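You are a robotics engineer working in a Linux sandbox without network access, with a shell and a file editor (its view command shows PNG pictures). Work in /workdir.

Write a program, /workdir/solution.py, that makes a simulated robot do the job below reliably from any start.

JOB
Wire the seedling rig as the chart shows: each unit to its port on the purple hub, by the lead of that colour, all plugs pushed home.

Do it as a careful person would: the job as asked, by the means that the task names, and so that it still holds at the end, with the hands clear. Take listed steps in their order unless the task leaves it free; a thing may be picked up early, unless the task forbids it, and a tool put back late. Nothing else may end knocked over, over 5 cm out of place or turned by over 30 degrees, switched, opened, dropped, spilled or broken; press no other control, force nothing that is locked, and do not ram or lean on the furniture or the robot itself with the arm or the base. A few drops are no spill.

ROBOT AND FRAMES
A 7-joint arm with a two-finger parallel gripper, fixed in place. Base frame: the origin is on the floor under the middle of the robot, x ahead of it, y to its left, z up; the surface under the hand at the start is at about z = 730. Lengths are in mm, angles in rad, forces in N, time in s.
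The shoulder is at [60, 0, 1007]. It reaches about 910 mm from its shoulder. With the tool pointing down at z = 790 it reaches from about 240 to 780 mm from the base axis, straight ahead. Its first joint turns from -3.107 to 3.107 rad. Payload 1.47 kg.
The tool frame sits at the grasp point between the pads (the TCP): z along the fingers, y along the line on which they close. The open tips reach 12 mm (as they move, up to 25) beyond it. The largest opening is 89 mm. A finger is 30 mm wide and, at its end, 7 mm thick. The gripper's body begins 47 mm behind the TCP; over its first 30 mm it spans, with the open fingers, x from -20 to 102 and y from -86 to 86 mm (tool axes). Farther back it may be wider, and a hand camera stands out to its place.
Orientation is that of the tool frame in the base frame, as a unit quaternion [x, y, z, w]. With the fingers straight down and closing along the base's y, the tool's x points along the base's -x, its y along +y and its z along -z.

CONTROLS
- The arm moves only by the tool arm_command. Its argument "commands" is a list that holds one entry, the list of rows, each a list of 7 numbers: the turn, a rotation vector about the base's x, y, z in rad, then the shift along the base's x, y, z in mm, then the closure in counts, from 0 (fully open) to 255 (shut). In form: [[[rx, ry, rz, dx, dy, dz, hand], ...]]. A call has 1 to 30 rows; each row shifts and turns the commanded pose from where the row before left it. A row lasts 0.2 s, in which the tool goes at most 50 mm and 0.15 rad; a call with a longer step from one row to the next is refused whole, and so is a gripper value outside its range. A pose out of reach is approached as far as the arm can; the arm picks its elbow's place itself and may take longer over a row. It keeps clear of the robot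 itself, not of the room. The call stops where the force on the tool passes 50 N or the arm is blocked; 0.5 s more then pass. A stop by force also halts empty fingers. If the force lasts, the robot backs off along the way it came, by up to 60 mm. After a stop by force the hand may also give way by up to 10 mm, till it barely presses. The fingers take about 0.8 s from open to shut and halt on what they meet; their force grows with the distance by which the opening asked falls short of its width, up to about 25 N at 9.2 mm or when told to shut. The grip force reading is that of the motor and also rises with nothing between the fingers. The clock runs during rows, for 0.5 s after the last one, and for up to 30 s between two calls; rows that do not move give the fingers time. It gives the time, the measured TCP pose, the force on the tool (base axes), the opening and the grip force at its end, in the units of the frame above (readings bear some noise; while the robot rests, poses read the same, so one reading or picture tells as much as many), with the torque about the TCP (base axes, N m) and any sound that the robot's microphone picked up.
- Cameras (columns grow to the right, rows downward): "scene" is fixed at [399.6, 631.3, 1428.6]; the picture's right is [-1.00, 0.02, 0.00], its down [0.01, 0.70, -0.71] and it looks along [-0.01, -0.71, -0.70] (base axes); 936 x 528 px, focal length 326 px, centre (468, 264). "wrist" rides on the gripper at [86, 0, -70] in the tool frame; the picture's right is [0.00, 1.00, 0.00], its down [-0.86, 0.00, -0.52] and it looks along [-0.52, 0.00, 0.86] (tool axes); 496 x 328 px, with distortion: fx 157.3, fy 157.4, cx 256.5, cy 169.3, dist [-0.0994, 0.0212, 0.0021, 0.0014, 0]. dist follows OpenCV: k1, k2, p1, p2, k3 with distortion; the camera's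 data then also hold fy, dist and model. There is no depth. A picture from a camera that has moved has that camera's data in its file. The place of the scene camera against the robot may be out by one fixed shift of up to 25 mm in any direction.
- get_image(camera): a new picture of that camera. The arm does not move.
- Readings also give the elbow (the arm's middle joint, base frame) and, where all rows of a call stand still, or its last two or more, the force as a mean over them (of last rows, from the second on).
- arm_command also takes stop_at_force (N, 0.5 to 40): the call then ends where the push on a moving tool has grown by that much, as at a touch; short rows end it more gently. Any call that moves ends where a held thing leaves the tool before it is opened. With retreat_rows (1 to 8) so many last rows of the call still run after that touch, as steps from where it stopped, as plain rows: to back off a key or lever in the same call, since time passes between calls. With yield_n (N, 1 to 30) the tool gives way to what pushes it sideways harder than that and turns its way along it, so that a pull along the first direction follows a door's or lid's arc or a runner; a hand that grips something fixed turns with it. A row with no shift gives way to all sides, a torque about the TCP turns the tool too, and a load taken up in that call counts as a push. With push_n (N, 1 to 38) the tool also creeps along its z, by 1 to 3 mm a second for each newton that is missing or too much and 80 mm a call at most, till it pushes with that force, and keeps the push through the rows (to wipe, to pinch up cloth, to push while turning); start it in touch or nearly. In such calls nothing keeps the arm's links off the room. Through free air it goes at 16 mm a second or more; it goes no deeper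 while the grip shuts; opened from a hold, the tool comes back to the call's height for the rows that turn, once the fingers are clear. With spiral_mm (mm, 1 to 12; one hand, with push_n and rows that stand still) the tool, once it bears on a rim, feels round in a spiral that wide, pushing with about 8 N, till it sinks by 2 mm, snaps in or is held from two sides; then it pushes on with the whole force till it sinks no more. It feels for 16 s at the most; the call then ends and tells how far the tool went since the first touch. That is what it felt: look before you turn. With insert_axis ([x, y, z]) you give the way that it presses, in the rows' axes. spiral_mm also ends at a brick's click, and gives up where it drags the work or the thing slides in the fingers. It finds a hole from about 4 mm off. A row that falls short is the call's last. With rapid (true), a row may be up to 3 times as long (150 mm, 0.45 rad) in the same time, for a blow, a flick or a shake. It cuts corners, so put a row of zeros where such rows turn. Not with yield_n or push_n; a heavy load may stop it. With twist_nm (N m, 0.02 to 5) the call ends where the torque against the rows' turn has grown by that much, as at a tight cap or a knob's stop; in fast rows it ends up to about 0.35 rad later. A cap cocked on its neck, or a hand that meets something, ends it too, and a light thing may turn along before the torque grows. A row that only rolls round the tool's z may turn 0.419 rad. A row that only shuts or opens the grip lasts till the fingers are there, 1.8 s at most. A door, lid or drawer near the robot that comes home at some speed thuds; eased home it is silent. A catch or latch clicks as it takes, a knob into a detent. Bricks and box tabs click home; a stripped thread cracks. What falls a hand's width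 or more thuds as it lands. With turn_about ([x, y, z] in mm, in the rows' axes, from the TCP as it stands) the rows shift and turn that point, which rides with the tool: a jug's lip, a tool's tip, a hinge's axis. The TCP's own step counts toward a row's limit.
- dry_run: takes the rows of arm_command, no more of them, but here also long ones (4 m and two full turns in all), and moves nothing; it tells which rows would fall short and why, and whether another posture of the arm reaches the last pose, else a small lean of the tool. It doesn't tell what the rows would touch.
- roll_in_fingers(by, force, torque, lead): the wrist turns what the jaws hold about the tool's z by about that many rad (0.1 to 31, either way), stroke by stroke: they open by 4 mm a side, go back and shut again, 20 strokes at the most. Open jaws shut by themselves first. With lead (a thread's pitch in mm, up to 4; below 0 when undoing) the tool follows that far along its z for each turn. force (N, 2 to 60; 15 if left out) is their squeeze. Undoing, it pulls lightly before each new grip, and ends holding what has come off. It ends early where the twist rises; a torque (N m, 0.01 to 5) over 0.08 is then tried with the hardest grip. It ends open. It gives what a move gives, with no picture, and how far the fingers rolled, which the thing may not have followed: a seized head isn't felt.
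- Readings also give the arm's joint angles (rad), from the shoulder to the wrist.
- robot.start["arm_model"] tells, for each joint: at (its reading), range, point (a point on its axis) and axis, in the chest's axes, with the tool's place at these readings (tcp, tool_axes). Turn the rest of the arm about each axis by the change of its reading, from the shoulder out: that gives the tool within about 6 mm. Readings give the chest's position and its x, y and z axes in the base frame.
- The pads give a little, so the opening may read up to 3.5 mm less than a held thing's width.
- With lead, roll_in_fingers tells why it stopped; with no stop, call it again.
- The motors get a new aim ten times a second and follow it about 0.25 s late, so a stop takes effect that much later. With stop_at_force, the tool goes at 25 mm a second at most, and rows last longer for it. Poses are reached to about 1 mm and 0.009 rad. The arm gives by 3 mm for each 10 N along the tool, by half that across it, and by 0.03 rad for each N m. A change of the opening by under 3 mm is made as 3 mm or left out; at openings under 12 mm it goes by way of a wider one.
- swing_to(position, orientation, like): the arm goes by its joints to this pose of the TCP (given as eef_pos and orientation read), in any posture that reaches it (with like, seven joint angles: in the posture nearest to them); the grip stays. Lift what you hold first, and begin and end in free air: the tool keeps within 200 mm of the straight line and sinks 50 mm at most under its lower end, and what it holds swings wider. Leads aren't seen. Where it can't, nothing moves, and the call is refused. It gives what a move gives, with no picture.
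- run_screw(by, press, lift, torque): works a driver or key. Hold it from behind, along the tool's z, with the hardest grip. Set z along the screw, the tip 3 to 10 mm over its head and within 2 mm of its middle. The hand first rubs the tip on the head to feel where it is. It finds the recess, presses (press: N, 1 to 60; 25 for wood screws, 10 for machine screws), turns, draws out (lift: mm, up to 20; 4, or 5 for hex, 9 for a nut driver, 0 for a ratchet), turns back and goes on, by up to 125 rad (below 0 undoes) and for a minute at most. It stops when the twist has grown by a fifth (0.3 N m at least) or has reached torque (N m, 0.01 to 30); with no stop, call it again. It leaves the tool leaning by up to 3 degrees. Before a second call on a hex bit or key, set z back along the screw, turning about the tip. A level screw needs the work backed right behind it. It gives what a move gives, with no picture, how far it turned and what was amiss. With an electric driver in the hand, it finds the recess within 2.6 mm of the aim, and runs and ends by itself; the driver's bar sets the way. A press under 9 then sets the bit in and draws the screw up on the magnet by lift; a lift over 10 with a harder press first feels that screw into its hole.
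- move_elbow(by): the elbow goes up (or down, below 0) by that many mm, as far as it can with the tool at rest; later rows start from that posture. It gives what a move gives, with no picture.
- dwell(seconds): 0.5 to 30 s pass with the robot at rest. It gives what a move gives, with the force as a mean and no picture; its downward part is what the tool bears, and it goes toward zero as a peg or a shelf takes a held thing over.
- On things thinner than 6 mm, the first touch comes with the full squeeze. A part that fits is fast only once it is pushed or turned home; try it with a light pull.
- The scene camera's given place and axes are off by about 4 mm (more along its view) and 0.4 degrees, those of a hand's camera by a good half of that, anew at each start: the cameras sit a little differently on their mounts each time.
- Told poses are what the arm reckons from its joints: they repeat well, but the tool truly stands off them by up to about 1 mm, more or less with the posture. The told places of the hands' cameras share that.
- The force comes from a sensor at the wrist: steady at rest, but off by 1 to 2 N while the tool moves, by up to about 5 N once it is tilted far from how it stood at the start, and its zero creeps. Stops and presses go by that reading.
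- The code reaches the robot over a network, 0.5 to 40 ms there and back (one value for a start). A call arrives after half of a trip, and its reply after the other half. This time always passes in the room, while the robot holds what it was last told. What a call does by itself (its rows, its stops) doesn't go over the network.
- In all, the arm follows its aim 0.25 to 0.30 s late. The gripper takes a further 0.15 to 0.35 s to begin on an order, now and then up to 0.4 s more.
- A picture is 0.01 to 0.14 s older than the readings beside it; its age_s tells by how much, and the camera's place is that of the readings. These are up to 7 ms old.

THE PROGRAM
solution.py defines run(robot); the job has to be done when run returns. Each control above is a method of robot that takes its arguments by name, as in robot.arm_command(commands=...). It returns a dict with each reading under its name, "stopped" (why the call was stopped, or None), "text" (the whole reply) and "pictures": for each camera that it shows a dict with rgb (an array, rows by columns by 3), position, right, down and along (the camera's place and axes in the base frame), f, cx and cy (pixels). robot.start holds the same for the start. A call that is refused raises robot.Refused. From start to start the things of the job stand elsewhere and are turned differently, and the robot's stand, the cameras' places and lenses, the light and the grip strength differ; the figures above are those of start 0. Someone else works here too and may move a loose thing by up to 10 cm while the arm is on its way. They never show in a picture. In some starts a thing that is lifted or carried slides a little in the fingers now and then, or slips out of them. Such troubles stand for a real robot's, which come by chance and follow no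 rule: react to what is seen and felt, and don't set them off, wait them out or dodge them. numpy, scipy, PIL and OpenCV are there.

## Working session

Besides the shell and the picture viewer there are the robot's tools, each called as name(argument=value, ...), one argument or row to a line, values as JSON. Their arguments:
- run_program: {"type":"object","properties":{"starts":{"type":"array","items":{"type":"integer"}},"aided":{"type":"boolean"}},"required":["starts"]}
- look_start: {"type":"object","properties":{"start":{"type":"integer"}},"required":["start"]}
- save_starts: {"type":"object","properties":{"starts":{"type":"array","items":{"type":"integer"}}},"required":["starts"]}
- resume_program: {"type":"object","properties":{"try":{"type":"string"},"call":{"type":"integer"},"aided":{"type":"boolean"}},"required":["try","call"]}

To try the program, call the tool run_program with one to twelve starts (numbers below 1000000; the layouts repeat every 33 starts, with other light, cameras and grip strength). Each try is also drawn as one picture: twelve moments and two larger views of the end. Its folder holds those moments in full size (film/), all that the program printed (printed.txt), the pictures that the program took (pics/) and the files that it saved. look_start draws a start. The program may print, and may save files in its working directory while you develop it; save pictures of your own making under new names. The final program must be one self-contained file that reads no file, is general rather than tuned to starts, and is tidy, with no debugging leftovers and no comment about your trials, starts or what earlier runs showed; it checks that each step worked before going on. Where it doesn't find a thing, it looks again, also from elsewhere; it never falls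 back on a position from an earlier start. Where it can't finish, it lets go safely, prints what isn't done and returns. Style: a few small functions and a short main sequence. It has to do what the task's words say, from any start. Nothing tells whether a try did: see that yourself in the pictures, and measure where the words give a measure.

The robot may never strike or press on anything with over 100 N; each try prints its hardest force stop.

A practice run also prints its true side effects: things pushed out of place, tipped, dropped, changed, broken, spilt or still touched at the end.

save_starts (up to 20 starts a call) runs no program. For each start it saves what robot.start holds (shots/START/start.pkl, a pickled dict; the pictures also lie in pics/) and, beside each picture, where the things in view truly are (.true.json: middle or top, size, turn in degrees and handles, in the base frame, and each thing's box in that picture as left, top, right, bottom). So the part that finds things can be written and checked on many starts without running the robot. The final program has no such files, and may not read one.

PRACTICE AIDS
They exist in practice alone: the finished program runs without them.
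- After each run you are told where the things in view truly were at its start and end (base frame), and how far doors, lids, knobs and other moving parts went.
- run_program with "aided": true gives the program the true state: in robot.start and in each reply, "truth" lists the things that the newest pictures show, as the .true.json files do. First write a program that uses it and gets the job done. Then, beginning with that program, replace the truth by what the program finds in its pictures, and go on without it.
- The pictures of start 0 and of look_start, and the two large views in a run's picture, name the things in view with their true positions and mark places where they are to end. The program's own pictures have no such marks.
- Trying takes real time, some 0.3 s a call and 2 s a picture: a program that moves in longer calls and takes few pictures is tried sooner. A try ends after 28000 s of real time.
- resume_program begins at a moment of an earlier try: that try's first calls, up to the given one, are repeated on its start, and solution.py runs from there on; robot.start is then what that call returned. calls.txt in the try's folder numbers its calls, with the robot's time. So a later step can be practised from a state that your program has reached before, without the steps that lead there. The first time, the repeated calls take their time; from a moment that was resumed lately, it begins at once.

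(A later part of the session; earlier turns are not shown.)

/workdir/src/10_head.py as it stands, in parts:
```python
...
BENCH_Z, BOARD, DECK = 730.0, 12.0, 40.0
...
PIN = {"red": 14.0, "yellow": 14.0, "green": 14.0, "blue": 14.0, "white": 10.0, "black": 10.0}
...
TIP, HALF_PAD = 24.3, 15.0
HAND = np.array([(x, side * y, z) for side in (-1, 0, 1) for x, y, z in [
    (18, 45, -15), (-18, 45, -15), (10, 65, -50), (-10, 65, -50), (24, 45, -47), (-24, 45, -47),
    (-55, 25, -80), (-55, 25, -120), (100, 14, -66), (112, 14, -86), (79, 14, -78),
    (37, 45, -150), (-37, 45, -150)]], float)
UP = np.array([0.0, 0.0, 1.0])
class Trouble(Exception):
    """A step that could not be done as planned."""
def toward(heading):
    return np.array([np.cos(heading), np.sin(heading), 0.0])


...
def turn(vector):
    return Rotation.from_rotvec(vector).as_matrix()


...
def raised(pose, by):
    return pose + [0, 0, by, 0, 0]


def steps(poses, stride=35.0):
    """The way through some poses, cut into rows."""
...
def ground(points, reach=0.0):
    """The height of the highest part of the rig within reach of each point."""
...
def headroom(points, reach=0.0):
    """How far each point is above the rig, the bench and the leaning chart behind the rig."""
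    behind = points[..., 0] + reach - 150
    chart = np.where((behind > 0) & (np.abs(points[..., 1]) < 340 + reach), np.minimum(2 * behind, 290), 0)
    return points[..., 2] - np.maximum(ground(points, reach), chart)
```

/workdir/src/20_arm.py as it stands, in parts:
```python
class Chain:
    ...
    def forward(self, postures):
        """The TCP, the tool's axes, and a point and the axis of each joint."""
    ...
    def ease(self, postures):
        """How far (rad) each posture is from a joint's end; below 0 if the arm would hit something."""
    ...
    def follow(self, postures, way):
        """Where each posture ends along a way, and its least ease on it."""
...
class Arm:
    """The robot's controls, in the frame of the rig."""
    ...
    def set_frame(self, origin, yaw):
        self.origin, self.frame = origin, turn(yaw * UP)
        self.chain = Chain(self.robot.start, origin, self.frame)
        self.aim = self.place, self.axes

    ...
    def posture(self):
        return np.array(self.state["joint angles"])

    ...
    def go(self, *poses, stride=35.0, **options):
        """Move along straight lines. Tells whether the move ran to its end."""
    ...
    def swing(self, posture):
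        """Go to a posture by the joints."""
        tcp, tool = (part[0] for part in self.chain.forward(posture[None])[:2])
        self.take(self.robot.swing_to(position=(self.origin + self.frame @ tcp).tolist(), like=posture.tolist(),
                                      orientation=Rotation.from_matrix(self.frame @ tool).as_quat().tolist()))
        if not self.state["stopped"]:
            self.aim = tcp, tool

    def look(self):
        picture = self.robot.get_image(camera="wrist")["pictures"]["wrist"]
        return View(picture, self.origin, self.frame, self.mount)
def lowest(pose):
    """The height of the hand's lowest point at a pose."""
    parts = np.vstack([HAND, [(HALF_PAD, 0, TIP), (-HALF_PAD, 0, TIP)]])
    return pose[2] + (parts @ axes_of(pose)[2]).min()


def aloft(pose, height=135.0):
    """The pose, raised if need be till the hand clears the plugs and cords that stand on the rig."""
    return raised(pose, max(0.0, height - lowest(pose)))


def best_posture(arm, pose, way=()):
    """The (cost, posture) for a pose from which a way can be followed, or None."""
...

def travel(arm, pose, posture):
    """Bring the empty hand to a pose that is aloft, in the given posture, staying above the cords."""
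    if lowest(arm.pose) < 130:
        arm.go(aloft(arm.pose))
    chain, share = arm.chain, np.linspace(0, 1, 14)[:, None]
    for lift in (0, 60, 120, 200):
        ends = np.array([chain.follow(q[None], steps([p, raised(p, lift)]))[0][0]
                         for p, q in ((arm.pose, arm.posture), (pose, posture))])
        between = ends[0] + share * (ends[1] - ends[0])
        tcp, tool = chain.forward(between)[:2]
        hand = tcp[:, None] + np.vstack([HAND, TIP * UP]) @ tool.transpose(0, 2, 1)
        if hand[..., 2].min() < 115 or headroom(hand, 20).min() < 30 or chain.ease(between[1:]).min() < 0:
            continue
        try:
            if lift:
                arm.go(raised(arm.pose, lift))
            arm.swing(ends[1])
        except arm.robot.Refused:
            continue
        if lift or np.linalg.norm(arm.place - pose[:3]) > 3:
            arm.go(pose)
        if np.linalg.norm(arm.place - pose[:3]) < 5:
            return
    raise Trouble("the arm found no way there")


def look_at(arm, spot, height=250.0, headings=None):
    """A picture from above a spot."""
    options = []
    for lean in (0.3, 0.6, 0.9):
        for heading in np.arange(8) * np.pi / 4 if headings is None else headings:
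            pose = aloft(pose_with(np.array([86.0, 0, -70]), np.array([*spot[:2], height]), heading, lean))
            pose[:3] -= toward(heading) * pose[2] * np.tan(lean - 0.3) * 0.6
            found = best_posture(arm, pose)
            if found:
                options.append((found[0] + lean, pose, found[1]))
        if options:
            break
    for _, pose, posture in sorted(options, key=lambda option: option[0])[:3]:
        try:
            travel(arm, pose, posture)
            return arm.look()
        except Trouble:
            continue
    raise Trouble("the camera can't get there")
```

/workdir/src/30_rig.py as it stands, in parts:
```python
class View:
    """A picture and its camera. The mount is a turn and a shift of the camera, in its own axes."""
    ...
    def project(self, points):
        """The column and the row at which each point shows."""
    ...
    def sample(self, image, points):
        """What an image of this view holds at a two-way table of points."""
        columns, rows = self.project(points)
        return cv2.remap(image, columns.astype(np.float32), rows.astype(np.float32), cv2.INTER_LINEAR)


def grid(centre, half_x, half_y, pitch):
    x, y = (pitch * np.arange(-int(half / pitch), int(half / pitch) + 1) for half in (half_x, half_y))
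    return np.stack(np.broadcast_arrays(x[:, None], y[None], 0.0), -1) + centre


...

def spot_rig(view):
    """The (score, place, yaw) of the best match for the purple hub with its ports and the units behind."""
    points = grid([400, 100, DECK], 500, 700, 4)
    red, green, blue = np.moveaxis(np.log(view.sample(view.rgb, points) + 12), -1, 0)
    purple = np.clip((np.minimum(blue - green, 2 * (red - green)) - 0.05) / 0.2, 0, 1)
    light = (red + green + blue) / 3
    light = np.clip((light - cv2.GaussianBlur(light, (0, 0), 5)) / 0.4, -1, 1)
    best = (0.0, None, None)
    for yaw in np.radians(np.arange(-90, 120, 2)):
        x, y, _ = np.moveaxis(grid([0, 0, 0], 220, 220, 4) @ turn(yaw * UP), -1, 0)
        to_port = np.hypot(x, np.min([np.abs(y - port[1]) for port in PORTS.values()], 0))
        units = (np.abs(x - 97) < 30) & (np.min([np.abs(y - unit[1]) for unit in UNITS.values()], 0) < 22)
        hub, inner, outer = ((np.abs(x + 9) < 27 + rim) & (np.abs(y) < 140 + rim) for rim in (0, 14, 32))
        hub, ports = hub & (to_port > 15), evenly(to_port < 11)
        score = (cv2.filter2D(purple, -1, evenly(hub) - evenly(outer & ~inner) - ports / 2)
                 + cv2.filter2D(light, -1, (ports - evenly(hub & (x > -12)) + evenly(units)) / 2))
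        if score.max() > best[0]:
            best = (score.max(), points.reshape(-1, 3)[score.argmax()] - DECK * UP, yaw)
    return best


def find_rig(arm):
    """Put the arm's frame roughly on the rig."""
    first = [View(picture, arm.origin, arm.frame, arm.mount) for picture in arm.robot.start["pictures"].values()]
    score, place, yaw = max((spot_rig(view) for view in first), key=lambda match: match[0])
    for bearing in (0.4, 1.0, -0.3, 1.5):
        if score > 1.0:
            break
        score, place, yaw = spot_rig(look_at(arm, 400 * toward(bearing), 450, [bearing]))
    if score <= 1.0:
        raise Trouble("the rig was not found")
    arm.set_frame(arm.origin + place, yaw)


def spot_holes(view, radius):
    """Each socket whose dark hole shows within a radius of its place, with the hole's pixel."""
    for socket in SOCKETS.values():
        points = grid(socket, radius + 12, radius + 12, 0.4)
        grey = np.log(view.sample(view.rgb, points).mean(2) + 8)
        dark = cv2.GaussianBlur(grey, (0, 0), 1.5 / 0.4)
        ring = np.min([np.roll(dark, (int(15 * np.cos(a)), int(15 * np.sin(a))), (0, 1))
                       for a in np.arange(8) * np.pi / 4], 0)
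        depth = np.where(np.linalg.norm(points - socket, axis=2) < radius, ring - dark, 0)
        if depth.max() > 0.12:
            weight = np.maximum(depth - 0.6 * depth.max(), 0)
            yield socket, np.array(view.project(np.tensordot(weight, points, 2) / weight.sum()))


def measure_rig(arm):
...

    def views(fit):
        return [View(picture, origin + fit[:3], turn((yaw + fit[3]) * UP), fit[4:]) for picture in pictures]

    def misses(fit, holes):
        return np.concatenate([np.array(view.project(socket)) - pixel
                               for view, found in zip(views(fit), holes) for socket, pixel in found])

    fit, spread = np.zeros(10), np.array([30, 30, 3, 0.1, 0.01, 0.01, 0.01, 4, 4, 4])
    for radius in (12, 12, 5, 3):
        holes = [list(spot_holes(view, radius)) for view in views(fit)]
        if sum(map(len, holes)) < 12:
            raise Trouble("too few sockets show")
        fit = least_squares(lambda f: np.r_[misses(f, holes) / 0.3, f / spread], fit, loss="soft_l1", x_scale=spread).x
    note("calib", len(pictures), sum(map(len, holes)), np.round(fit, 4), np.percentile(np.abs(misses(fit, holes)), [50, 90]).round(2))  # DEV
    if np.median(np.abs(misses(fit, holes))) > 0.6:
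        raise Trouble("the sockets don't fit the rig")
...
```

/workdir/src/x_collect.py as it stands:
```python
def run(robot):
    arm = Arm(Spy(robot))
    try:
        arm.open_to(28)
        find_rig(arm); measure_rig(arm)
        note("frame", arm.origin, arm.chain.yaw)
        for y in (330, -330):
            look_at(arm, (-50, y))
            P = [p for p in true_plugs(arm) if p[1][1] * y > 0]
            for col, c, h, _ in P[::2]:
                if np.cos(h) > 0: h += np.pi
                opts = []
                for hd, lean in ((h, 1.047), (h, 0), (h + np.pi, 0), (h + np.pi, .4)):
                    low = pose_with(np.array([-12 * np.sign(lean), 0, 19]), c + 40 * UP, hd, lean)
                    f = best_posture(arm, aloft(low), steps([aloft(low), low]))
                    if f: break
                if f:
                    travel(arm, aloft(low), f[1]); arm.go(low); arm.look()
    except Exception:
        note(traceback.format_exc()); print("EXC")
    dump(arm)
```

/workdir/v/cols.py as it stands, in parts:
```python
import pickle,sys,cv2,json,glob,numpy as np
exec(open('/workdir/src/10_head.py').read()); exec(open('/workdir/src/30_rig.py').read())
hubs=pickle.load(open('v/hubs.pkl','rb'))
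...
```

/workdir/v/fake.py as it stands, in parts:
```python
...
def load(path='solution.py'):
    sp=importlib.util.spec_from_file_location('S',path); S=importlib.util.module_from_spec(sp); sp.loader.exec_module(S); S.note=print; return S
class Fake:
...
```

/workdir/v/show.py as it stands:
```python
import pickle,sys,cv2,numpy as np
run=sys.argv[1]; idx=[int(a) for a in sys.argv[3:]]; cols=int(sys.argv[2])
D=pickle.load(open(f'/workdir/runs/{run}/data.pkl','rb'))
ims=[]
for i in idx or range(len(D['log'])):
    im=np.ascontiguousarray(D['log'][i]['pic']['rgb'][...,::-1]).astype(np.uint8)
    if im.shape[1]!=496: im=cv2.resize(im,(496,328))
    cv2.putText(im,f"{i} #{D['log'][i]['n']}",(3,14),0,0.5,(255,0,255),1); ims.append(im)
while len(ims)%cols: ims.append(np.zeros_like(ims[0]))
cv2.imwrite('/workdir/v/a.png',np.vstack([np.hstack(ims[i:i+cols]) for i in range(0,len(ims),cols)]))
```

```bash
cd /workdir && python - <<'E'
import re
s=open('src/20_arm.py').read()
a=s.index('def travel('); b=s.index('def look_at(')
s=s[:a]+'''def routes(chain, ends):
    """Each (lift, postures) that joins two (pose, posture) ends by swings that stay above the cords."""
    for lift, perched in itertools.product((0, 60, 140), (False, True)):
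        first, last = (chain.follow(posture[None], steps([pose, raised(pose, lift)]))[0][0] for pose, posture in ends)
        perch = (first + last) / 2
        perch[1:4] = (-0.1, 0.0, 1.6)
        route = [first, perch, last] if perched else [first, last]
        between = np.vstack([np.linspace(a, b, 14)[1:] for a, b in zip(route, route[1:])])
        tcp, tool = chain.forward(between)[:2]
        hand = tcp[:, None] + np.vstack([HAND, TIP * UP]) @ tool.transpose(0, 2, 1)
        if hand[..., 2].min() > 115 and headroom(hand, 20).min() > 30 and chain.ease(between).min() >= 0:
            yield lift, route[1:]


def travel(arm, pose, posture):
    """Bring the empty hand to a pose that is aloft, in the given posture."""
    for attempt in range(4):
        if lowest(arm.pose) < 130:
            arm.go(aloft(arm.pose))
        found = routes(arm.chain, ((arm.pose, arm.posture), (pose, posture)))
        lift, route = next(itertools.islice(found, attempt, None), (0, []))
        try:
            if lift:
                arm.go(raised(arm.pose, lift))
            if not route or not all(arm.swing(stage) for stage in route):
                continue
        except arm.robot.Refused:
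            continue
        if np.linalg.norm(arm.place - pose[:3]) < 3 or arm.go(pose) and np.linalg.norm(arm.place - pose[:3]) < 5:
            return
    raise Trouble("the arm found no way there")


'''+s[b:]
s=s.replace('''        """Go to a posture by the joints."""''','''        """Go to a posture by the joints. Tells whether the move ran to its end."""''')
s=s.replace('''            self.aim = tcp, tool

''','''            self.aim = tcp, tool
        return not self.state["stopped"]

''')
open('src/20_arm.py','w').write(s)
s=open('src/30_rig.py').read()
s=s.replace('''def spot_rig(view):
    """The (score, place, yaw) of the best match for the purple hub with its ports and the units behind."""
    points = grid([400, 100, DECK], 500, 700, 4)
''','''def spot_rig(picture):
    """The (score, origin, yaw) of the best match for the purple hub with its ports and the units behind."""
    view, points = View(picture, BENCH_Z * UP, np.eye(3), np.zeros(6)), grid([400, 100, DECK], 500, 700, 4)
''')
s=s.replace("[score.argmax()] - DECK * UP, yaw)","[score.argmax()] + (BENCH_Z - DECK) * UP, yaw)")
a=s.index('def find_rig('); b=s.index('def spot_holes(')
s=s[:a]+'''def find_rig(arm):
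    """Put the arm's frame roughly on the rig: a match counts once a look from right above confirms it."""
    score, origin, yaw = max(map(spot_rig, arm.robot.start["pictures"].values()), key=lambda match: match[0])
    for bearing in (0.4, 1.0, -0.3, 0.7, 0.1, 1.4):
        if score < 0.9:
            arm.set_frame(BENCH_Z * UP + 600 * toward(bearing), bearing)
        else:
            arm.set_frame(origin, yaw)
        spot, height = ((-200, 0), 450) if score < 0.9 else ((0, 0), 330)
        score, origin, yaw = spot_rig(look_at(arm, spot, height, (0, 0.5, -0.5)).picture)
        if score > 1.0 and np.linalg.norm(origin - arm.origin) < 30:
            arm.set_frame(origin, yaw)
            return
    raise Trouble("the rig was not found")


'''+s[b:]
open('src/30_rig.py','w').write(s)
E
cat src/10_head.py src/20_arm.py src/30_rig.py src/dev.py src/x_collect.py > solution.py
cat > v/t7.py <<'E'
import sys,time; sys.path.insert(0,'v')
from fake import *
S=load(); hubs=pickle.load(open('v/hubs.pkl','rb')); rng=np.random.default_rng(0)
bad=0;n=0;t=time.time()
for st in range(0,33,2):
    arm=S.Arm(Fake(S,st)); arm.set_frame(hubs[st][0]-[0,0,40],hubs[st][1])
    S.look_at(arm,(0,0),330,(0,.5,-.5))
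    for k in range(14):
        pose=S.aloft(np.array([rng.uniform(-170,90),rng.uniform(-500,500),30,rng.uniform(-np.pi,np.pi),rng.choice([0,1.047,1.047,-.52])]))
        f=S.best_posture(arm,pose)
        if not f: continue
        n+=1
        try: S.travel(arm,pose,f[1])
        except S.Trouble: bad+=1; print(st,arm.posture.round(2),f[1].round(2),arm.pose.round(1),pose.round(1))
print(bad,n,time.time()-t)
E
python v/t7.py
```

```text
0 197 3.406879425048828
```

run_program(
  starts=[4,5,6,7,8,9,10,11],
  aided=true,
)

```text
start 4: the program ran to its end; ended at 64 s after 44 calls; force stops 0; side effects: none; picture: runs/010_start4/film.png
truly, at the start (base frame, mm): red lead middle [202.0, 539.0, 732.0]; red plug middle [96.0, 481.0, 736.0], turned 120.0 degrees; red plug middle [114.0, 449.0, 736.0], turned 120.0 degrees; yellow lead middle [583.0, 65.0, 732.0]; yellow plug middle [460.0, 61.0, 736.0], turned 101.0 degrees; yellow plug middle [467.0, 24.0, 736.0], turned 101.0 degrees; blue lead middle [740.0, -9.0, 732.0]; blue plug middle [619.0, -37.0, 736.0], turned 112.0 degrees; blue plug middle [633.0, -72.0, 736.0], turned 112.0 degrees; green lead middle [198.0, 654.0, 732.0]; green plug middle [103.0, 576.0, 736.0], turned 139.0 degrees; green plug middle [132.0, 551.0, 736.0], turned 139.0 degrees; black lead middle [148.0, 719.0, 732.0]; black plug middle [51.0, 647.0, 736.0], turned 136.0 degrees; black plug middle [78.0, 620.0, 736.0], turned 136.0 degrees; white lead middle [717.0, 218.0, 732.0]
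truly, at the end (base frame, mm): red lead middle [202.0, 539.0, 732.0]; red plug middle [96.0, 481.0, 736.0], turned 120.0 degrees; red plug middle [114.0, 449.0, 736.0], turned 120.0 degrees; yellow lead middle [583.0, 65.0, 732.0]; yellow plug middle [460.0, 61.0, 736.0], turned 101.0 degrees; yellow plug middle [467.0, 24.0, 736.0], turned 101.0 degrees; blue lead middle [740.0, -9.0, 732.0]; blue plug middle [619.0, -37.0, 736.0], turned 112.0 degrees; blue plug middle [633.0, -72.0, 736.0], turned 112.0 degrees; green lead middle [198.0, 654.0, 732.0]; green plug middle [103.0, 576.0, 736.0], turned 139.0 degrees; green plug middle [132.0, 551.0, 736.0], turned 139.0 degrees; black lead middle [148.0, 719.0, 732.0]; black plug middle [51.0, 647.0, 736.0], turned 136.0 degrees; black plug middle [78.0, 620.0, 736.0], turned 136.0 degrees; white lead middle [717.0, 218.0, 732.0]

start 5: the program ran to its end; ended at 22 s after 13 calls; force stops 0; side effects: none; picture: runs/010_start5/film.png
truly, at the start (base frame, mm): red lead middle [228.0, 482.0, 732.0]; red plug middle [154.0, 418.0, 736.0], turned 100.0 degrees; red plug middle [161.0, 381.0, 736.0], turned 100.0 degrees; yellow lead middle [641.0, 127.0, 733.0]; yellow plug middle [529.0, 77.0, 736.0], turned 122.0 degrees; yellow plug middle [549.0, 45.0, 736.0], turned 123.0 degrees; blue lead middle [683.0, 70.0, 733.0]; blue plug middle [641.0, -51.0, 736.0], turned 169.0 degrees; blue plug middle [682.0, -48.0, 736.0], turned 166.0 degrees; green lead middle [238.0, 640.0, 733.0]; green plug middle [136.0, 571.0, 736.0], turned 132.0 degrees; green plug middle [163.0, 542.0, 736.0], turned 133.0 degrees; black lead middle [108.0, 562.0, 732.0]; black plug middle [12.0, 489.0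, 736.0], turned 136.0 degrees; black plug middle [40.0, 463.0, 736.0], turned 136.0 degrees; white lead middle [746.0, 59.0, 734.0]
truly, at the end (base frame, mm): red lead middle [228.0, 482.0, 732.0]; red plug middle [154.0, 418.0, 736.0], turned 100.0 degrees; red plug middle [161.0, 381.0, 736.0], turned 100.0 degrees; yellow lead middle [641.0, 127.0, 733.0]; yellow plug middle [529.0, 77.0, 736.0], turned 122.0 degrees; yellow plug middle [549.0, 45.0, 736.0], turned 123.0 degrees; blue lead middle [683.0, 70.0, 733.0]; blue plug middle [641.0, -51.0, 736.0], turned 169.0 degrees; blue plug middle [682.0, -48.0, 736.0], turned 166.0 degrees; green lead middle [238.0, 640.0, 733.0]; green plug middle [136.0, 571.0, 736.0], turned 132.0 degrees; green plug middle [163.0, 542.0, 736.0], turned 133.0 degrees; black lead middle [108.0, 562.0, 732.0]; black plug middle [12.0, 489.0, 736.0], turned 136.0 degrees; black plug middle [40.0, 463.0, 736.0], turned 136.0 degrees; white lead middle [746.0, 59.0, 734.0]
EXC

start 6: the program ran to its end; ended at 59 s after 38 calls; force stops 0; side effects: none; picture: runs/010_start6/film.png
truly, at the start (base frame, mm): red lead middle [200.0, 575.0, 732.0]; red plug middle [177.0, 475.0, 736.0], turned 145.0 degrees; red plug middle [208.0, 453.0, 736.0], turned 145.0 degrees; yellow lead middle [532.0, 246.0, 735.0]; yellow plug middle [410.0, 245.0, 736.0], turned 112.0 degrees; yellow plug middle [424.0, 210.0, 736.0], turned 112.0 degrees; blue lead middle [796.0, 148.0, 732.0]; blue plug middle [681.0, 103.0, 736.0], turned 120.0 degrees; blue plug middle [700.0, 70.0, 736.0], turned 120.0 degrees; green lead middle [277.0, 727.0, 732.0]; green plug middle [156.0, 712.0, 736.0], turned 102.0 degrees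; green plug middle [164.0, 675.0, 736.0], turned 102.0 degrees; black lead middle [138.0, 741.0, 732.0]; black plug middle [35.0, 682.0, 736.0], turned 123.0 degrees; black plug middle [56.0, 650.0, 736.0], turned 123.0 degrees; white lead middle [610.0, 227.0, 732.0]
truly, at the end (base frame, mm): red lead middle [200.0, 575.0, 732.0]; red plug middle [177.0, 475.0, 736.0], turned 145.0 degrees; red plug middle [208.0, 453.0, 736.0], turned 145.0 degrees; yellow lead middle [532.0, 246.0, 735.0]; yellow plug middle [410.0, 245.0, 736.0], turned 112.0 degrees; yellow plug middle [424.0, 210.0, 736.0], turned 112.0 degrees; blue lead middle [796.0, 148.0, 732.0]; blue plug middle [681.0, 103.0, 736.0], turned 120.0 degrees; blue plug middle [700.0, 70.0, 736.0], turned 120.0 degrees; green lead middle [277.0, 727.0, 732.0]; green plug middle [156.0, 712.0, 736.0], turned 102.0 degrees; green plug middle [164.0, 675.0, 736.0], turned 102.0 degrees; black lead middle [138.0, 741.0, 732.0]; black plug middle [35.0, 682.0, 736.0], turned 123.0 degrees; black plug middle [56.0, 650.0, 736.0], turned 123.0 degrees; white lead middle [610.0, 227.0, 732.0]

start 7: the program ran to its end; ended at 57 s after 40 calls; force stops 0; side effects: none; picture: runs/010_start7/film.png
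truly, at the start (base frame, mm): red lead middle [219.0, 482.0, 733.0]; red plug middle [156.0, 375.0, 736.0], turned 158.0 degrees; red plug middle [192.0, 362.0, 736.0], turned 159.0 degrees; yellow lead middle [738.0, 147.0, 734.0]; yellow plug middle [628.0, 92.0, 736.0], turned 124.0 degrees; yellow plug middle [650.0, 61.0, 736.0], turned 128.0 degrees; blue lead middle [760.0, 67.0, 732.0]; blue plug middle [726.0, -52.0, 736.0], turned 170.0 degrees; blue plug middle [763.0, -56.0, 736.0], turned 175.0 degrees; green lead middle [283.0, 567.0, 732.0]; green plug middle [164.0, 535.0, 736.0], turned 115.0 degrees; green plug middle [180.0, 501.0, 736.0], turned 118.0 degrees; black lead middle [159.0, 598.0, 732.0]; black plug middle [72.0, 514.0, 736.0], turned 143.0 degrees; black plug middle [102.0, 491.0, 736.0], turned 143.0 degrees; white lead middle [592.0, 92.0, 741.0]
truly, at the end (base frame, mm): red lead middle [219.0, 482.0, 733.0]; red plug middle [156.0, 375.0, 736.0], turned 158.0 degrees; red plug middle [192.0, 362.0, 736.0], turned 159.0 degrees; yellow lead middle [738.0, 147.0, 734.0]; yellow plug middle [628.0, 92.0, 736.0], turned 124.0 degrees; yellow plug middle [650.0, 61.0, 736.0], turned 128.0 degrees; blue lead middle [760.0, 67.0, 732.0]; blue plug middle [726.0, -52.0, 736.0], turned 170.0 degrees; blue plug middle [763.0, -56.0, 736.0], turned 175.0 degrees; green lead middle [283.0, 567.0, 732.0]; green plug middle [164.0, 535.0, 736.0], turned 115.0 degrees; green plug middle [180.0, 501.0, 736.0], turned 118.0 degrees; black lead middle [159.0, 598.0, 732.0]; black plug middle [72.0, 514.0, 736.0], turned 143.0 degrees; black plug middle [102.0, 491.0, 736.0], turned 143.0 degrees; white lead middle [592.0, 92.0, 741.0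]

start 8: the program ran to its end; ended at 59 s after 41 calls; force stops 0; side effects: none; picture: runs/010_start8/film.png
truly, at the start (base frame, mm): red lead middle [315.0, 576.0, 732.0]; red plug middle [203.0, 536.0, 736.0], turned 108.0 degrees; red plug middle [215.0, 500.0, 736.0], turned 108.0 degrees; yellow lead middle [548.0, 118.0, 732.0]; yellow plug middle [457.0, 35.0, 736.0], turned 169.0 degrees; yellow plug middle [494.0, 27.0, 736.0], turned 169.0 degrees; blue lead middle [625.0, 54.0, 732.0]; blue plug middle [528.0, -23.0, 736.0], turned 137.0 degrees; blue plug middle [556.0, -48.0, 736.0], turned 137.0 degrees; green lead middle [143.0, 542.0, 732.0]; green plug middle [51.0, 460.0, 736.0], turned 141.0 degrees; green plug middle [80.0, 436.0, 736.0], turned 141.0 degrees; black lead middle [45.0, 647.0, 732.0]; black plug middle [-32.0, 554.0, 736.0], turned 150.0 degrees; black plug middle [1.0, 534.0, 736.0], turned 150.0 degrees; white lead middle [738.0, 58.0, 732.0]
truly, at the end (base frame, mm): red lead middle [315.0, 576.0, 732.0]; red plug middle [203.0, 536.0, 736.0], turned 108.0 degrees; red plug middle [215.0, 500.0, 736.0], turned 108.0 degrees; yellow lead middle [548.0, 118.0, 732.0]; yellow plug middle [457.0, 35.0, 736.0], turned 169.0 degrees; yellow plug middle [494.0, 27.0, 736.0], turned 169.0 degrees; blue lead middle [625.0, 54.0, 732.0]; blue plug middle [528.0, -23.0, 736.0], turned 137.0 degrees; blue plug middle [556.0, -48.0, 736.0], turned 137.0 degrees; green lead middle [143.0, 542.0, 732.0]; green plug middle [51.0, 460.0, 736.0], turned 141.0 degrees; green plug middle [80.0, 436.0, 736.0], turned 141.0 degrees; black lead middle [45.0, 647.0, 732.0]; black plug middle [-32.0, 554.0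, 736.0], turned 150.0 degrees; black plug middle [1.0, 534.0, 736.0], turned 150.0 degrees; white lead middle [738.0, 58.0, 732.0]

start 9: the program ran to its end; ended at 60 s after 38 calls; force stops 0; side effects: none; picture: runs/010_start9/film.png
truly, at the start (base frame, mm): red lead middle [220.0, 585.0, 732.0]; red plug middle [119.0, 515.0, 736.0], turned 134.0 degrees; red plug middle [145.0, 487.0, 736.0], turned 134.0 degrees; yellow lead middle [727.0, 352.0, 732.0]; yellow plug middle [650.0, 255.0, 736.0], turned 156.0 degrees; yellow plug middle [685.0, 239.0, 736.0], turned 156.0 degrees; blue lead middle [799.0, 112.0, 732.0]; blue plug middle [687.0, 60.0, 736.0], turned 124.0 degrees; blue plug middle [708.0, 29.0, 736.0], turned 124.0 degrees; green lead middle [195.0, 681.0, 732.0]; green plug middle [100.0, 604.0, 736.0], turned 136.0 degrees; green plug middle [127.0, 577.0, 736.0], turned 138.0 degrees; black lead middle [200.0, 754.0, 734.0]; black plug middle [79.0, 726.0, 736.0], turned 112.0 degrees; black plug middle [99.0, 692.0, 736.0], turned 112.0 degrees; white lead middle [667.0, 149.0, 732.0]
truly, at the end (base frame, mm): red lead middle [220.0, 585.0, 732.0]; red plug middle [119.0, 515.0, 736.0], turned 134.0 degrees; red plug middle [145.0, 487.0, 736.0], turned 134.0 degrees; yellow lead middle [727.0, 352.0, 732.0]; yellow plug middle [650.0, 255.0, 736.0], turned 156.0 degrees; yellow plug middle [685.0, 239.0, 736.0], turned 156.0 degrees; blue lead middle [799.0, 112.0, 732.0]; blue plug middle [687.0, 60.0, 736.0], turned 124.0 degrees; blue plug middle [708.0, 29.0, 736.0], turned 124.0 degrees; green lead middle [195.0, 681.0, 732.0]; green plug middle [100.0, 604.0, 736.0], turned 136.0 degrees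; green plug middle [127.0, 577.0, 736.0], turned 138.0 degrees; black lead middle [200.0, 754.0, 734.0]; black plug middle [79.0, 726.0, 736.0], turned 112.0 degrees; black plug middle [99.0, 692.0, 736.0], turned 112.0 degrees; white lead middle [667.0, 149.0, 732.0]

start 10: the program ran to its end; ended at 69 s after 44 calls; force stops 0; side effects: none; picture: runs/010_start10/film.png
truly, at the start (base frame, mm): red lead middle [453.0, 233.0, 732.0]; red plug middle [339.0, 263.0, 736.0], turned 72.0 degrees; red plug middle [327.0, 227.0, 736.0], turned 72.0 degrees; yellow lead middle [399.0, -250.0, 732.0]; yellow plug middle [315.0, -162.0, 736.0], turned 85.0 degrees; yellow plug middle [311.0, -200.0, 736.0], turned 85.0 degrees; blue lead middle [510.0, -454.0, 733.0]; blue plug middle [390.0, -426.0, 736.0], turned 84.0 degrees; blue plug middle [388.0, -464.0, 736.0], turned 86.0 degrees; green lead middle [488.0, 374.0, 732.0]; green plug middle [366.0, 350.0, 736.0], turned 110.0 degrees; green plug middle [379.0, 314.0, 736.0], turned 110.0 degrees; black lead middle [597.0, 459.0, 732.0]; black plug middle [477.0, 476.0, 736.0], turned 91.0 degrees; black plug middle [478.0, 438.0, 736.0], turned 91.0 degrees; white lead middle [398.0, -382.0, 732.0]
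truly, at the end (base frame, mm): yellow lead middle [399.0, -250.0, 732.0]; yellow plug middle [311.0, -200.0, 736.0], turned 85.0 degrees; blue lead middle [510.0, -454.0, 733.0]; blue plug middle [390.0, -426.0, 736.0], turned 84.0 degrees; blue plug middle [388.0, -464.0, 736.0], turned 86.0 degrees; white lead middle [398.0, -382.0, 732.0]; white plug middle [316.0, -293.0, 736.0], turned 52.0 degrees; white plug middle [293.0, -322.0, 736.0], turned 52.0 degrees

start 11: the program ran to its end; ended at 67 s after 43 calls; force stops 0; side effects: none; picture: runs/010_start11/film.png
truly, at the start (base frame, mm): red lead middle [303.0, 401.0, 754.0]; red plug middle [235.0, 316.0, 736.0], turned 148.0 degrees; red plug middle [267.0, 296.0, 736.0], turned 148.0 degrees; yellow lead middle [559.0, 68.0, 732.0]; yellow plug middle [449.0, 90.0, 736.0], turned 137.0 degrees; yellow plug middle [477.0, 64.0, 736.0], turned 137.0 degrees; blue lead middle [805.0, 111.0, 734.0]; blue plug middle [764.0, -5.0, 736.0], turned 165.0 degrees; blue plug middle [800.0, -13.0, 736.0], turned 170.0 degrees; green lead middle [218.0, 491.0, 732.0]; green plug middle [106.0, 440.0, 736.0], turned 124.0 degrees; green plug middle [127.0, 408.0, 736.0], turned 124.0 degrees; black lead middle [164.0, 703.0, 732.0]; black plug middle [100.0, 600.0, 736.0], turned 157.0 degrees; black plug middle [135.0, 585.0, 736.0], turned 157.0 degrees; white lead middle [724.0, 53.0, 732.0]
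truly, at the end (base frame, mm): red lead middle [303.0, 401.0, 754.0]; red plug middle [235.0, 316.0, 736.0], turned 148.0 degrees; red plug middle [267.0, 296.0, 736.0], turned 148.0 degrees; yellow lead middle [559.0, 68.0, 732.0]; yellow plug middle [449.0, 90.0, 736.0], turned 137.0 degrees; yellow plug middle [477.0, 64.0, 736.0], turned 137.0 degrees; blue lead middle [805.0, 111.0, 734.0]; blue plug middle [764.0, -5.0, 736.0], turned 165.0 degrees; blue plug middle [800.0, -13.0, 736.0], turned 170.0 degrees; green lead middle [218.0, 491.0, 732.0]; green plug middle [106.0, 440.0, 736.0], turned 124.0 degrees; green plug middle [127.0, 408.0, 736.0], turned 124.0 degrees; black lead middle [164.0, 703.0, 732.0]; black plug middle [100.0, 600.0, 736.0], turned 157.0 degrees; black plug middle [135.0, 585.0, 736.0], turned 157.0 degrees; white lead middle [724.0, 53.0, 732.0]
```

```bash
cd /workdir; for s in 4 5 6 7 8 9 10 11; do echo == $s; grep -v '^  #' runs/010_start$s/log.txt | tr '\n' ' ' | cut -c1-420; echo; done; python v/show.py 010_start5 3; tail -n 1 runs/010_start10/log.txt; grep real runs/010_start10/log.txt | tail -n 1
```

```text
== 4
calib 5 43 [-2.6426e+00  1.0155e+00 -2.4020e-01  2.0100e-02 -1.0000e-04 -1.2000e-03  -2.6000e-03 -2.9120e-01  7.6780e-01  8.1000e-03] [0.15 0.35] frame [365.35735122 345.01547625 729.75983206] 0.7880262251004673 

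== 5
Traceback (most recent call last):   File "solution.py", line 518, in run     find_rig(arm); measure_rig(arm)     ~~~~~~~~^^^^^   File "solution.py", line 433, in find_rig     raise Trouble("the rig was not found") <run_path>.Trouble: the rig was not found  

== 6
calib 5 49 [-2.6703e+00 -1.2741e+00 -2.8690e-01 -1.7400e-02 -0.0000e+00  1.4000e-03   2.4000e-03 -1.2070e+00 -1.0143e+00 -5.4640e-01] [0.08 0.26] frame [401.32970802 450.72587156 729.71311244] 0.785471220936877 

== 7
calib 5 41 [ 1.813e-01 -3.886e-01 -3.727e-01  1.930e-02  2.000e-04  4.300e-03  -6.400e-03  6.846e-01  5.462e-01 -2.771e-01] [0.1  0.26] frame [436.18133267 275.61136868 729.62725154] 0.7871987371850678 

== 8
calib 5 48 [ 1.5262e+00  2.2948e+00 -1.3737e+00  1.9300e-02  2.5000e-03 -6.5000e-03  -2.3000e-03  2.3479e+00  1.1317e+00 -5.1495e+00] [0.09 0.23] frame [401.5261958  310.29477889 728.62631588] 0.7872556663562216 

== 9
calib 5 47 [ 6.926e-01  6.147e-01 -5.031e-01 -1.710e-02  4.600e-03 -1.300e-03   4.800e-03 -1.428e+00 -1.497e+00 -9.912e-01] [0.1  0.31] frame [436.69261847 416.61467175 729.49693615] 0.7857585849019045 

== 10
calib 5 45 [-6.5290e-01 -2.5375e+00 -1.3328e+00 -1.0000e-03  2.5000e-03  9.0000e-04  -2.5000e-03  1.0762e+00  3.9210e-01 -2.0820e+00] [0.1  0.34] frame [451.34713674 -14.53754079 728.66720361] -0.0009628293584256902 

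== 11
calib 5 43 [-3.4127e+00  2.3855e+00 -5.0060e-01 -1.6900e-02  0.0000e+00 -2.0000e-03  -1.4000e-03 -8.3370e-01 -1.7914e+00 -1.9976e+00] [0.1  0.24] frame [436.58730271 274.3855339  729.49937088] 0.7859237975859944 

  #44 pic wrist 12
  #43 arm_c 3  t 68.5 real 67 [390.1, -425.9, 795.3] F [0.2, 0.0, 0.0] w 27.9 q [-0.83, 0.46, -0.09, 1.96, 0.06, 0.72, 2.3]  
```

View /workdir/v/a.png

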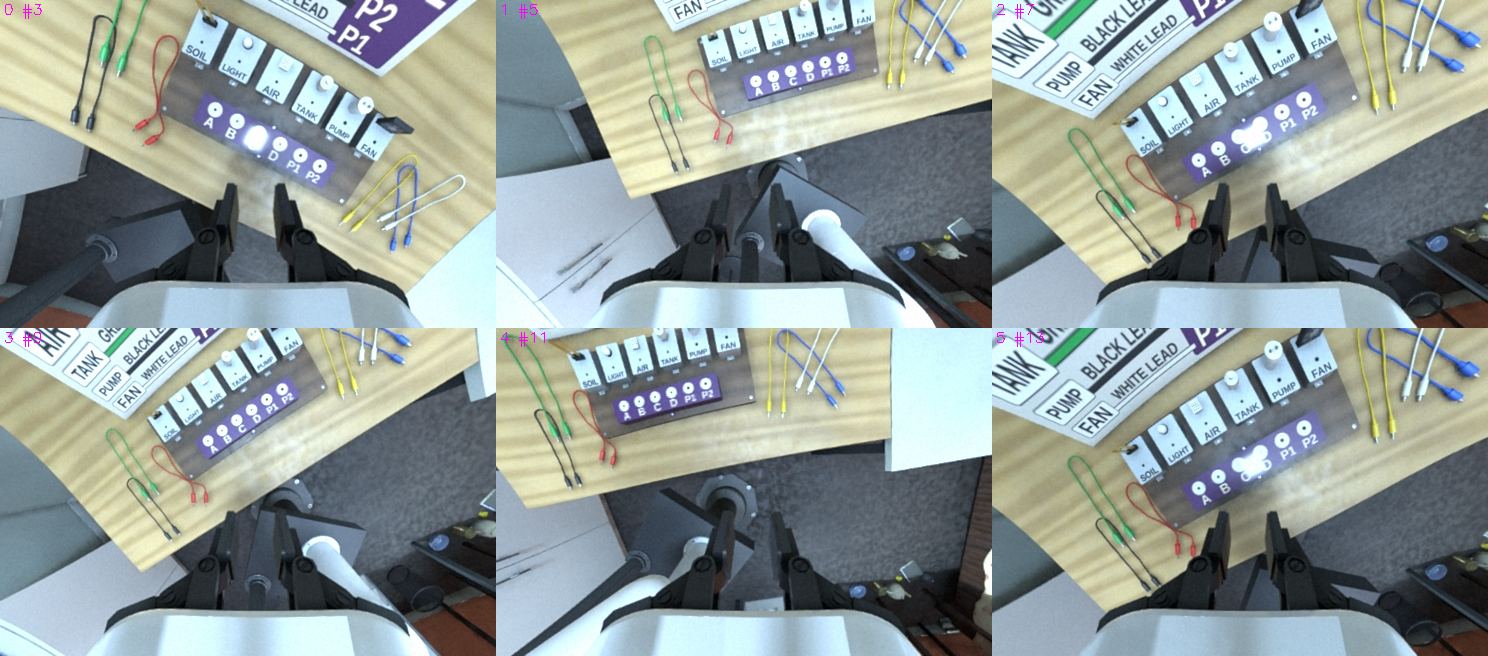

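```bash
cd /workdir && cat > v/t8.py <<'E'
import sys,time,glob; sys.path.insert(0,'v')
from fake import *
S=load(); hubs=pickle.load(open('v/hubs.pkl','rb'))
for s in range(4,12):
    D=pickle.load(open(f'runs/010_start{s}/data.pkl','rb'))
    st=pickle.load(open(f'shots/{s}/start.pkl','rb'))
    out=[]
    for p in list(st['pictures'].values())+[l['pic'] for l in D['log'][:6 if s==5 else 2]]:
        sc,o,y=S.spot_rig(p); out.append(f"{sc:.2f}/{np.linalg.norm(o[:2]-hubs[s][0][:2]):.0f}/{np.degrees(y):.0f}")
    print(s,*out)
E
time python v/t8.py
```

```text
4 0.95/68/46 1.05/0/48 1.53/85/46 1.36/85/44
5 1.48/27/44 1.02/6/46 0.79/6/44 0.91/9/44 0.82/9/46 0.86/9/44 1.30/9/44 0.87/9/46
6 0.92/4/46 1.71/0/44 1.34/4/46 1.34/4/46
7 1.43/16/44 1.45/0/44 1.39/0/44 1.33/0/44
8 1.18/40/44 1.49/0/46 1.34/4/44 1.32/4/46
9 1.66/18/44 1.57/0/46 1.38/4/46 1.31/0/46
10 1.72/6/0 1.54/0/0 1.29/6/0 1.25/4/0
11 0.98/23/44 1.41/0/46 1.34/6/46 1.31/6/46
real	0m23.186s
user	0m23.252s
sys	0m0.092s
```

```bash
cd /workdir && python - <<'E'
s=open('src/30_rig.py').read()
a=s.index('def find_rig('); b=s.index('def spot_holes(')
s=s[:a]+'''def find_rig(arm):
    """Put the arm's frame roughly on the rig: a match counts once a look from above it agrees."""
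    score, origin, yaw = max(map(spot_rig, arm.robot.start["pictures"].values()), key=lambda match: match[0])
    for bearing in (0.4, 1.0, -0.3, 0.7, 0.1, 1.4):
        if score < 0.6:
            origin, yaw = BENCH_Z * UP + 450 * toward(bearing), bearing
        arm.set_frame(origin, yaw)
        score, origin, yaw = spot_rig(look_at(arm, (-60, 0), 350, (0, 0.5, -0.5)).picture)
        if score > 0.6 and np.linalg.norm(origin - arm.origin) < 30:
            arm.set_frame(origin, yaw)
            return
    raise Trouble("the rig was not found")


'''+s[b:]
s=s.replace("np.array([30, 30, 3, 0.1,","np.array([30, 30, 0.5, 0.1,")
open('src/30_rig.py','w').write(s)
E
cat src/10_head.py src/20_arm.py src/30_rig.py src/dev.py src/x_collect.py > solution.py
cat > v/data.py <<'E'
import sys,time,glob; sys.path.insert(0,'v')
from fake import *
def items(S,pat='runs/0[01][09]_start*'):
    for f in sorted(glob.glob(pat+'/data.pkl')):
        D=pickle.load(open(f,'rb'))
        if not D['mount'].any(): continue
        yaw=np.arctan2(D['frame'][1,0],D['frame'][0,0])
        for i,l in enumerate(D['log']):
            v=S.View(l['pic'],D['origin'],D['frame'],D['mount'])
            P=[]
            for t in l['truth'] or []:
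                if 'plug' in t['name'] and 'yaw' in t:
                    col=t['name'].split()[0]; h=np.radians(t['yaw']+90)-yaw
                    if np.cos(h)>0: h+=np.pi
                    c=(np.array(t['centre'])-D['origin'])@D['frame']
                    P.append((col,c-(2 if S.PIN[col]>12 else 0)*S.toward(h),h,t['tilt'],'box' in t))
            yield f.split('/')[1],i,v,P,l,D
E
cat > v/cols.py <<'E'
from data import *
import cv2
S=load()
rows={}
for run,i,v,P,l,D in items(S):
    pts=S.grid([-40,0,0],150,520,4); pts=pts[None,S.ground(pts,30)==0]
    c,r=v.project(pts); ok=(c>0)&(c<495)&(r>0)&(r<185)
    if ok.sum()<100: print(run,i,'few',ok.sum()); continue
    wood=np.median(np.log(v.sample(v.rgb,pts)[ok]+8),0)
    rows.setdefault('wood',[]).append(np.exp(wood)-8)
    for col,c,h,tilt,box in P:
        if np.linalg.norm(c-v.place)>330: continue
        pts=S.grid([0,0,0],9,3,1)@S.turn(h*S.UP).T+c
        cc,rr=v.project(pts)
        if rr.max()>185 or rr.min()<0 or cc.min()<0 or cc.max()>495: continue
        m=np.median(np.log(v.sample(v.rgb,pts)+8).reshape(-1,3),0)-wood
        rows.setdefault(col,[]).append([m[0]-m[1],m[2]-m[1],m.mean()])
    for name,c in (('board',[40,0,12]),('board2',[-20,190,12]),('hub',[-10,132,40]),('unit',[91,90,40])):
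        pts=S.grid(c,5,5,1); cc,rr=v.project(pts)
        if rr.max()>185 or rr.min()<0 or cc.min()<0 or cc.max()>495: continue
        m=np.median(np.log(v.sample(v.rgb,pts)+8).reshape(-1,3),0)-wood
        rows.setdefault(name,[]).append([m[0]-m[1],m[2]-m[1],m.mean()])
for k,a in rows.items():
    a=np.array(a); print(k,len(a),*[np.percentile(a[:,j],[2,15,50,85,98]).round(2) for j in range(3)])
E
python v/cols.py
```

```text
009_start2 7 few 8
009_start3 7 few 8
010_start8 12 few 25
wood 120 [125.76 137.63 157.37 175.46 197.6 ] [102.49 114.26 130.69 147.82 172.72] [ 71.73  79.81  92.43 107.78 129.65]
board 53 [-0.15 -0.13 -0.11 -0.02  0.02] [0.09 0.16 0.27 0.32 0.34] [-1.35 -0.71 -0.45 -0.33 -0.26]
board2 49 [-0.05 -0.02  0.    0.02  0.05] [0.12 0.14 0.17 0.19 0.22] [-0.51 -0.49 -0.41 -0.24 -0.18]
hub 37 [0.   0.01 0.03 0.12 0.15] [0.56 0.59 0.67 0.77 0.79] [-0.66 -0.6  -0.48 -0.34 -0.31]
unit 38 [-0.21 -0.21 -0.2  -0.19 -0.18] [0.27 0.29 0.34 0.35 0.37] [0.12 0.18 0.23 0.26 0.31]
red 50 [0.53 0.6  0.69 0.75 0.8 ] [0.18 0.21 0.24 0.27 0.29] [-0.7  -0.47 -0.32 -0.25 -0.16]
yellow 30 [-0.08 -0.04 -0.02 -0.01  0.01] [-0.78 -0.68 -0.56 -0.45 -0.19] [-0.33 -0.06  0.04  0.14  0.25]
green 33 [-1.   -0.9  -0.83 -0.75 -0.65] [-0.3  -0.26 -0.21 -0.16 -0.1 ] [-0.96 -0.51 -0.33 -0.22 -0.16]
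black 24 [-0.17 -0.15 -0.12 -0.09 -0.06] [0.21 0.23 0.27 0.29 0.33] [-1.42 -1.35 -0.99 -0.66 -0.59]
blue 18 [-0.58 -0.49 -0.42 -0.39 -0.38] [0.68 0.72 0.77 0.8  0.92] [-0.42 -0.14 -0.05  0.    0.  ]
```

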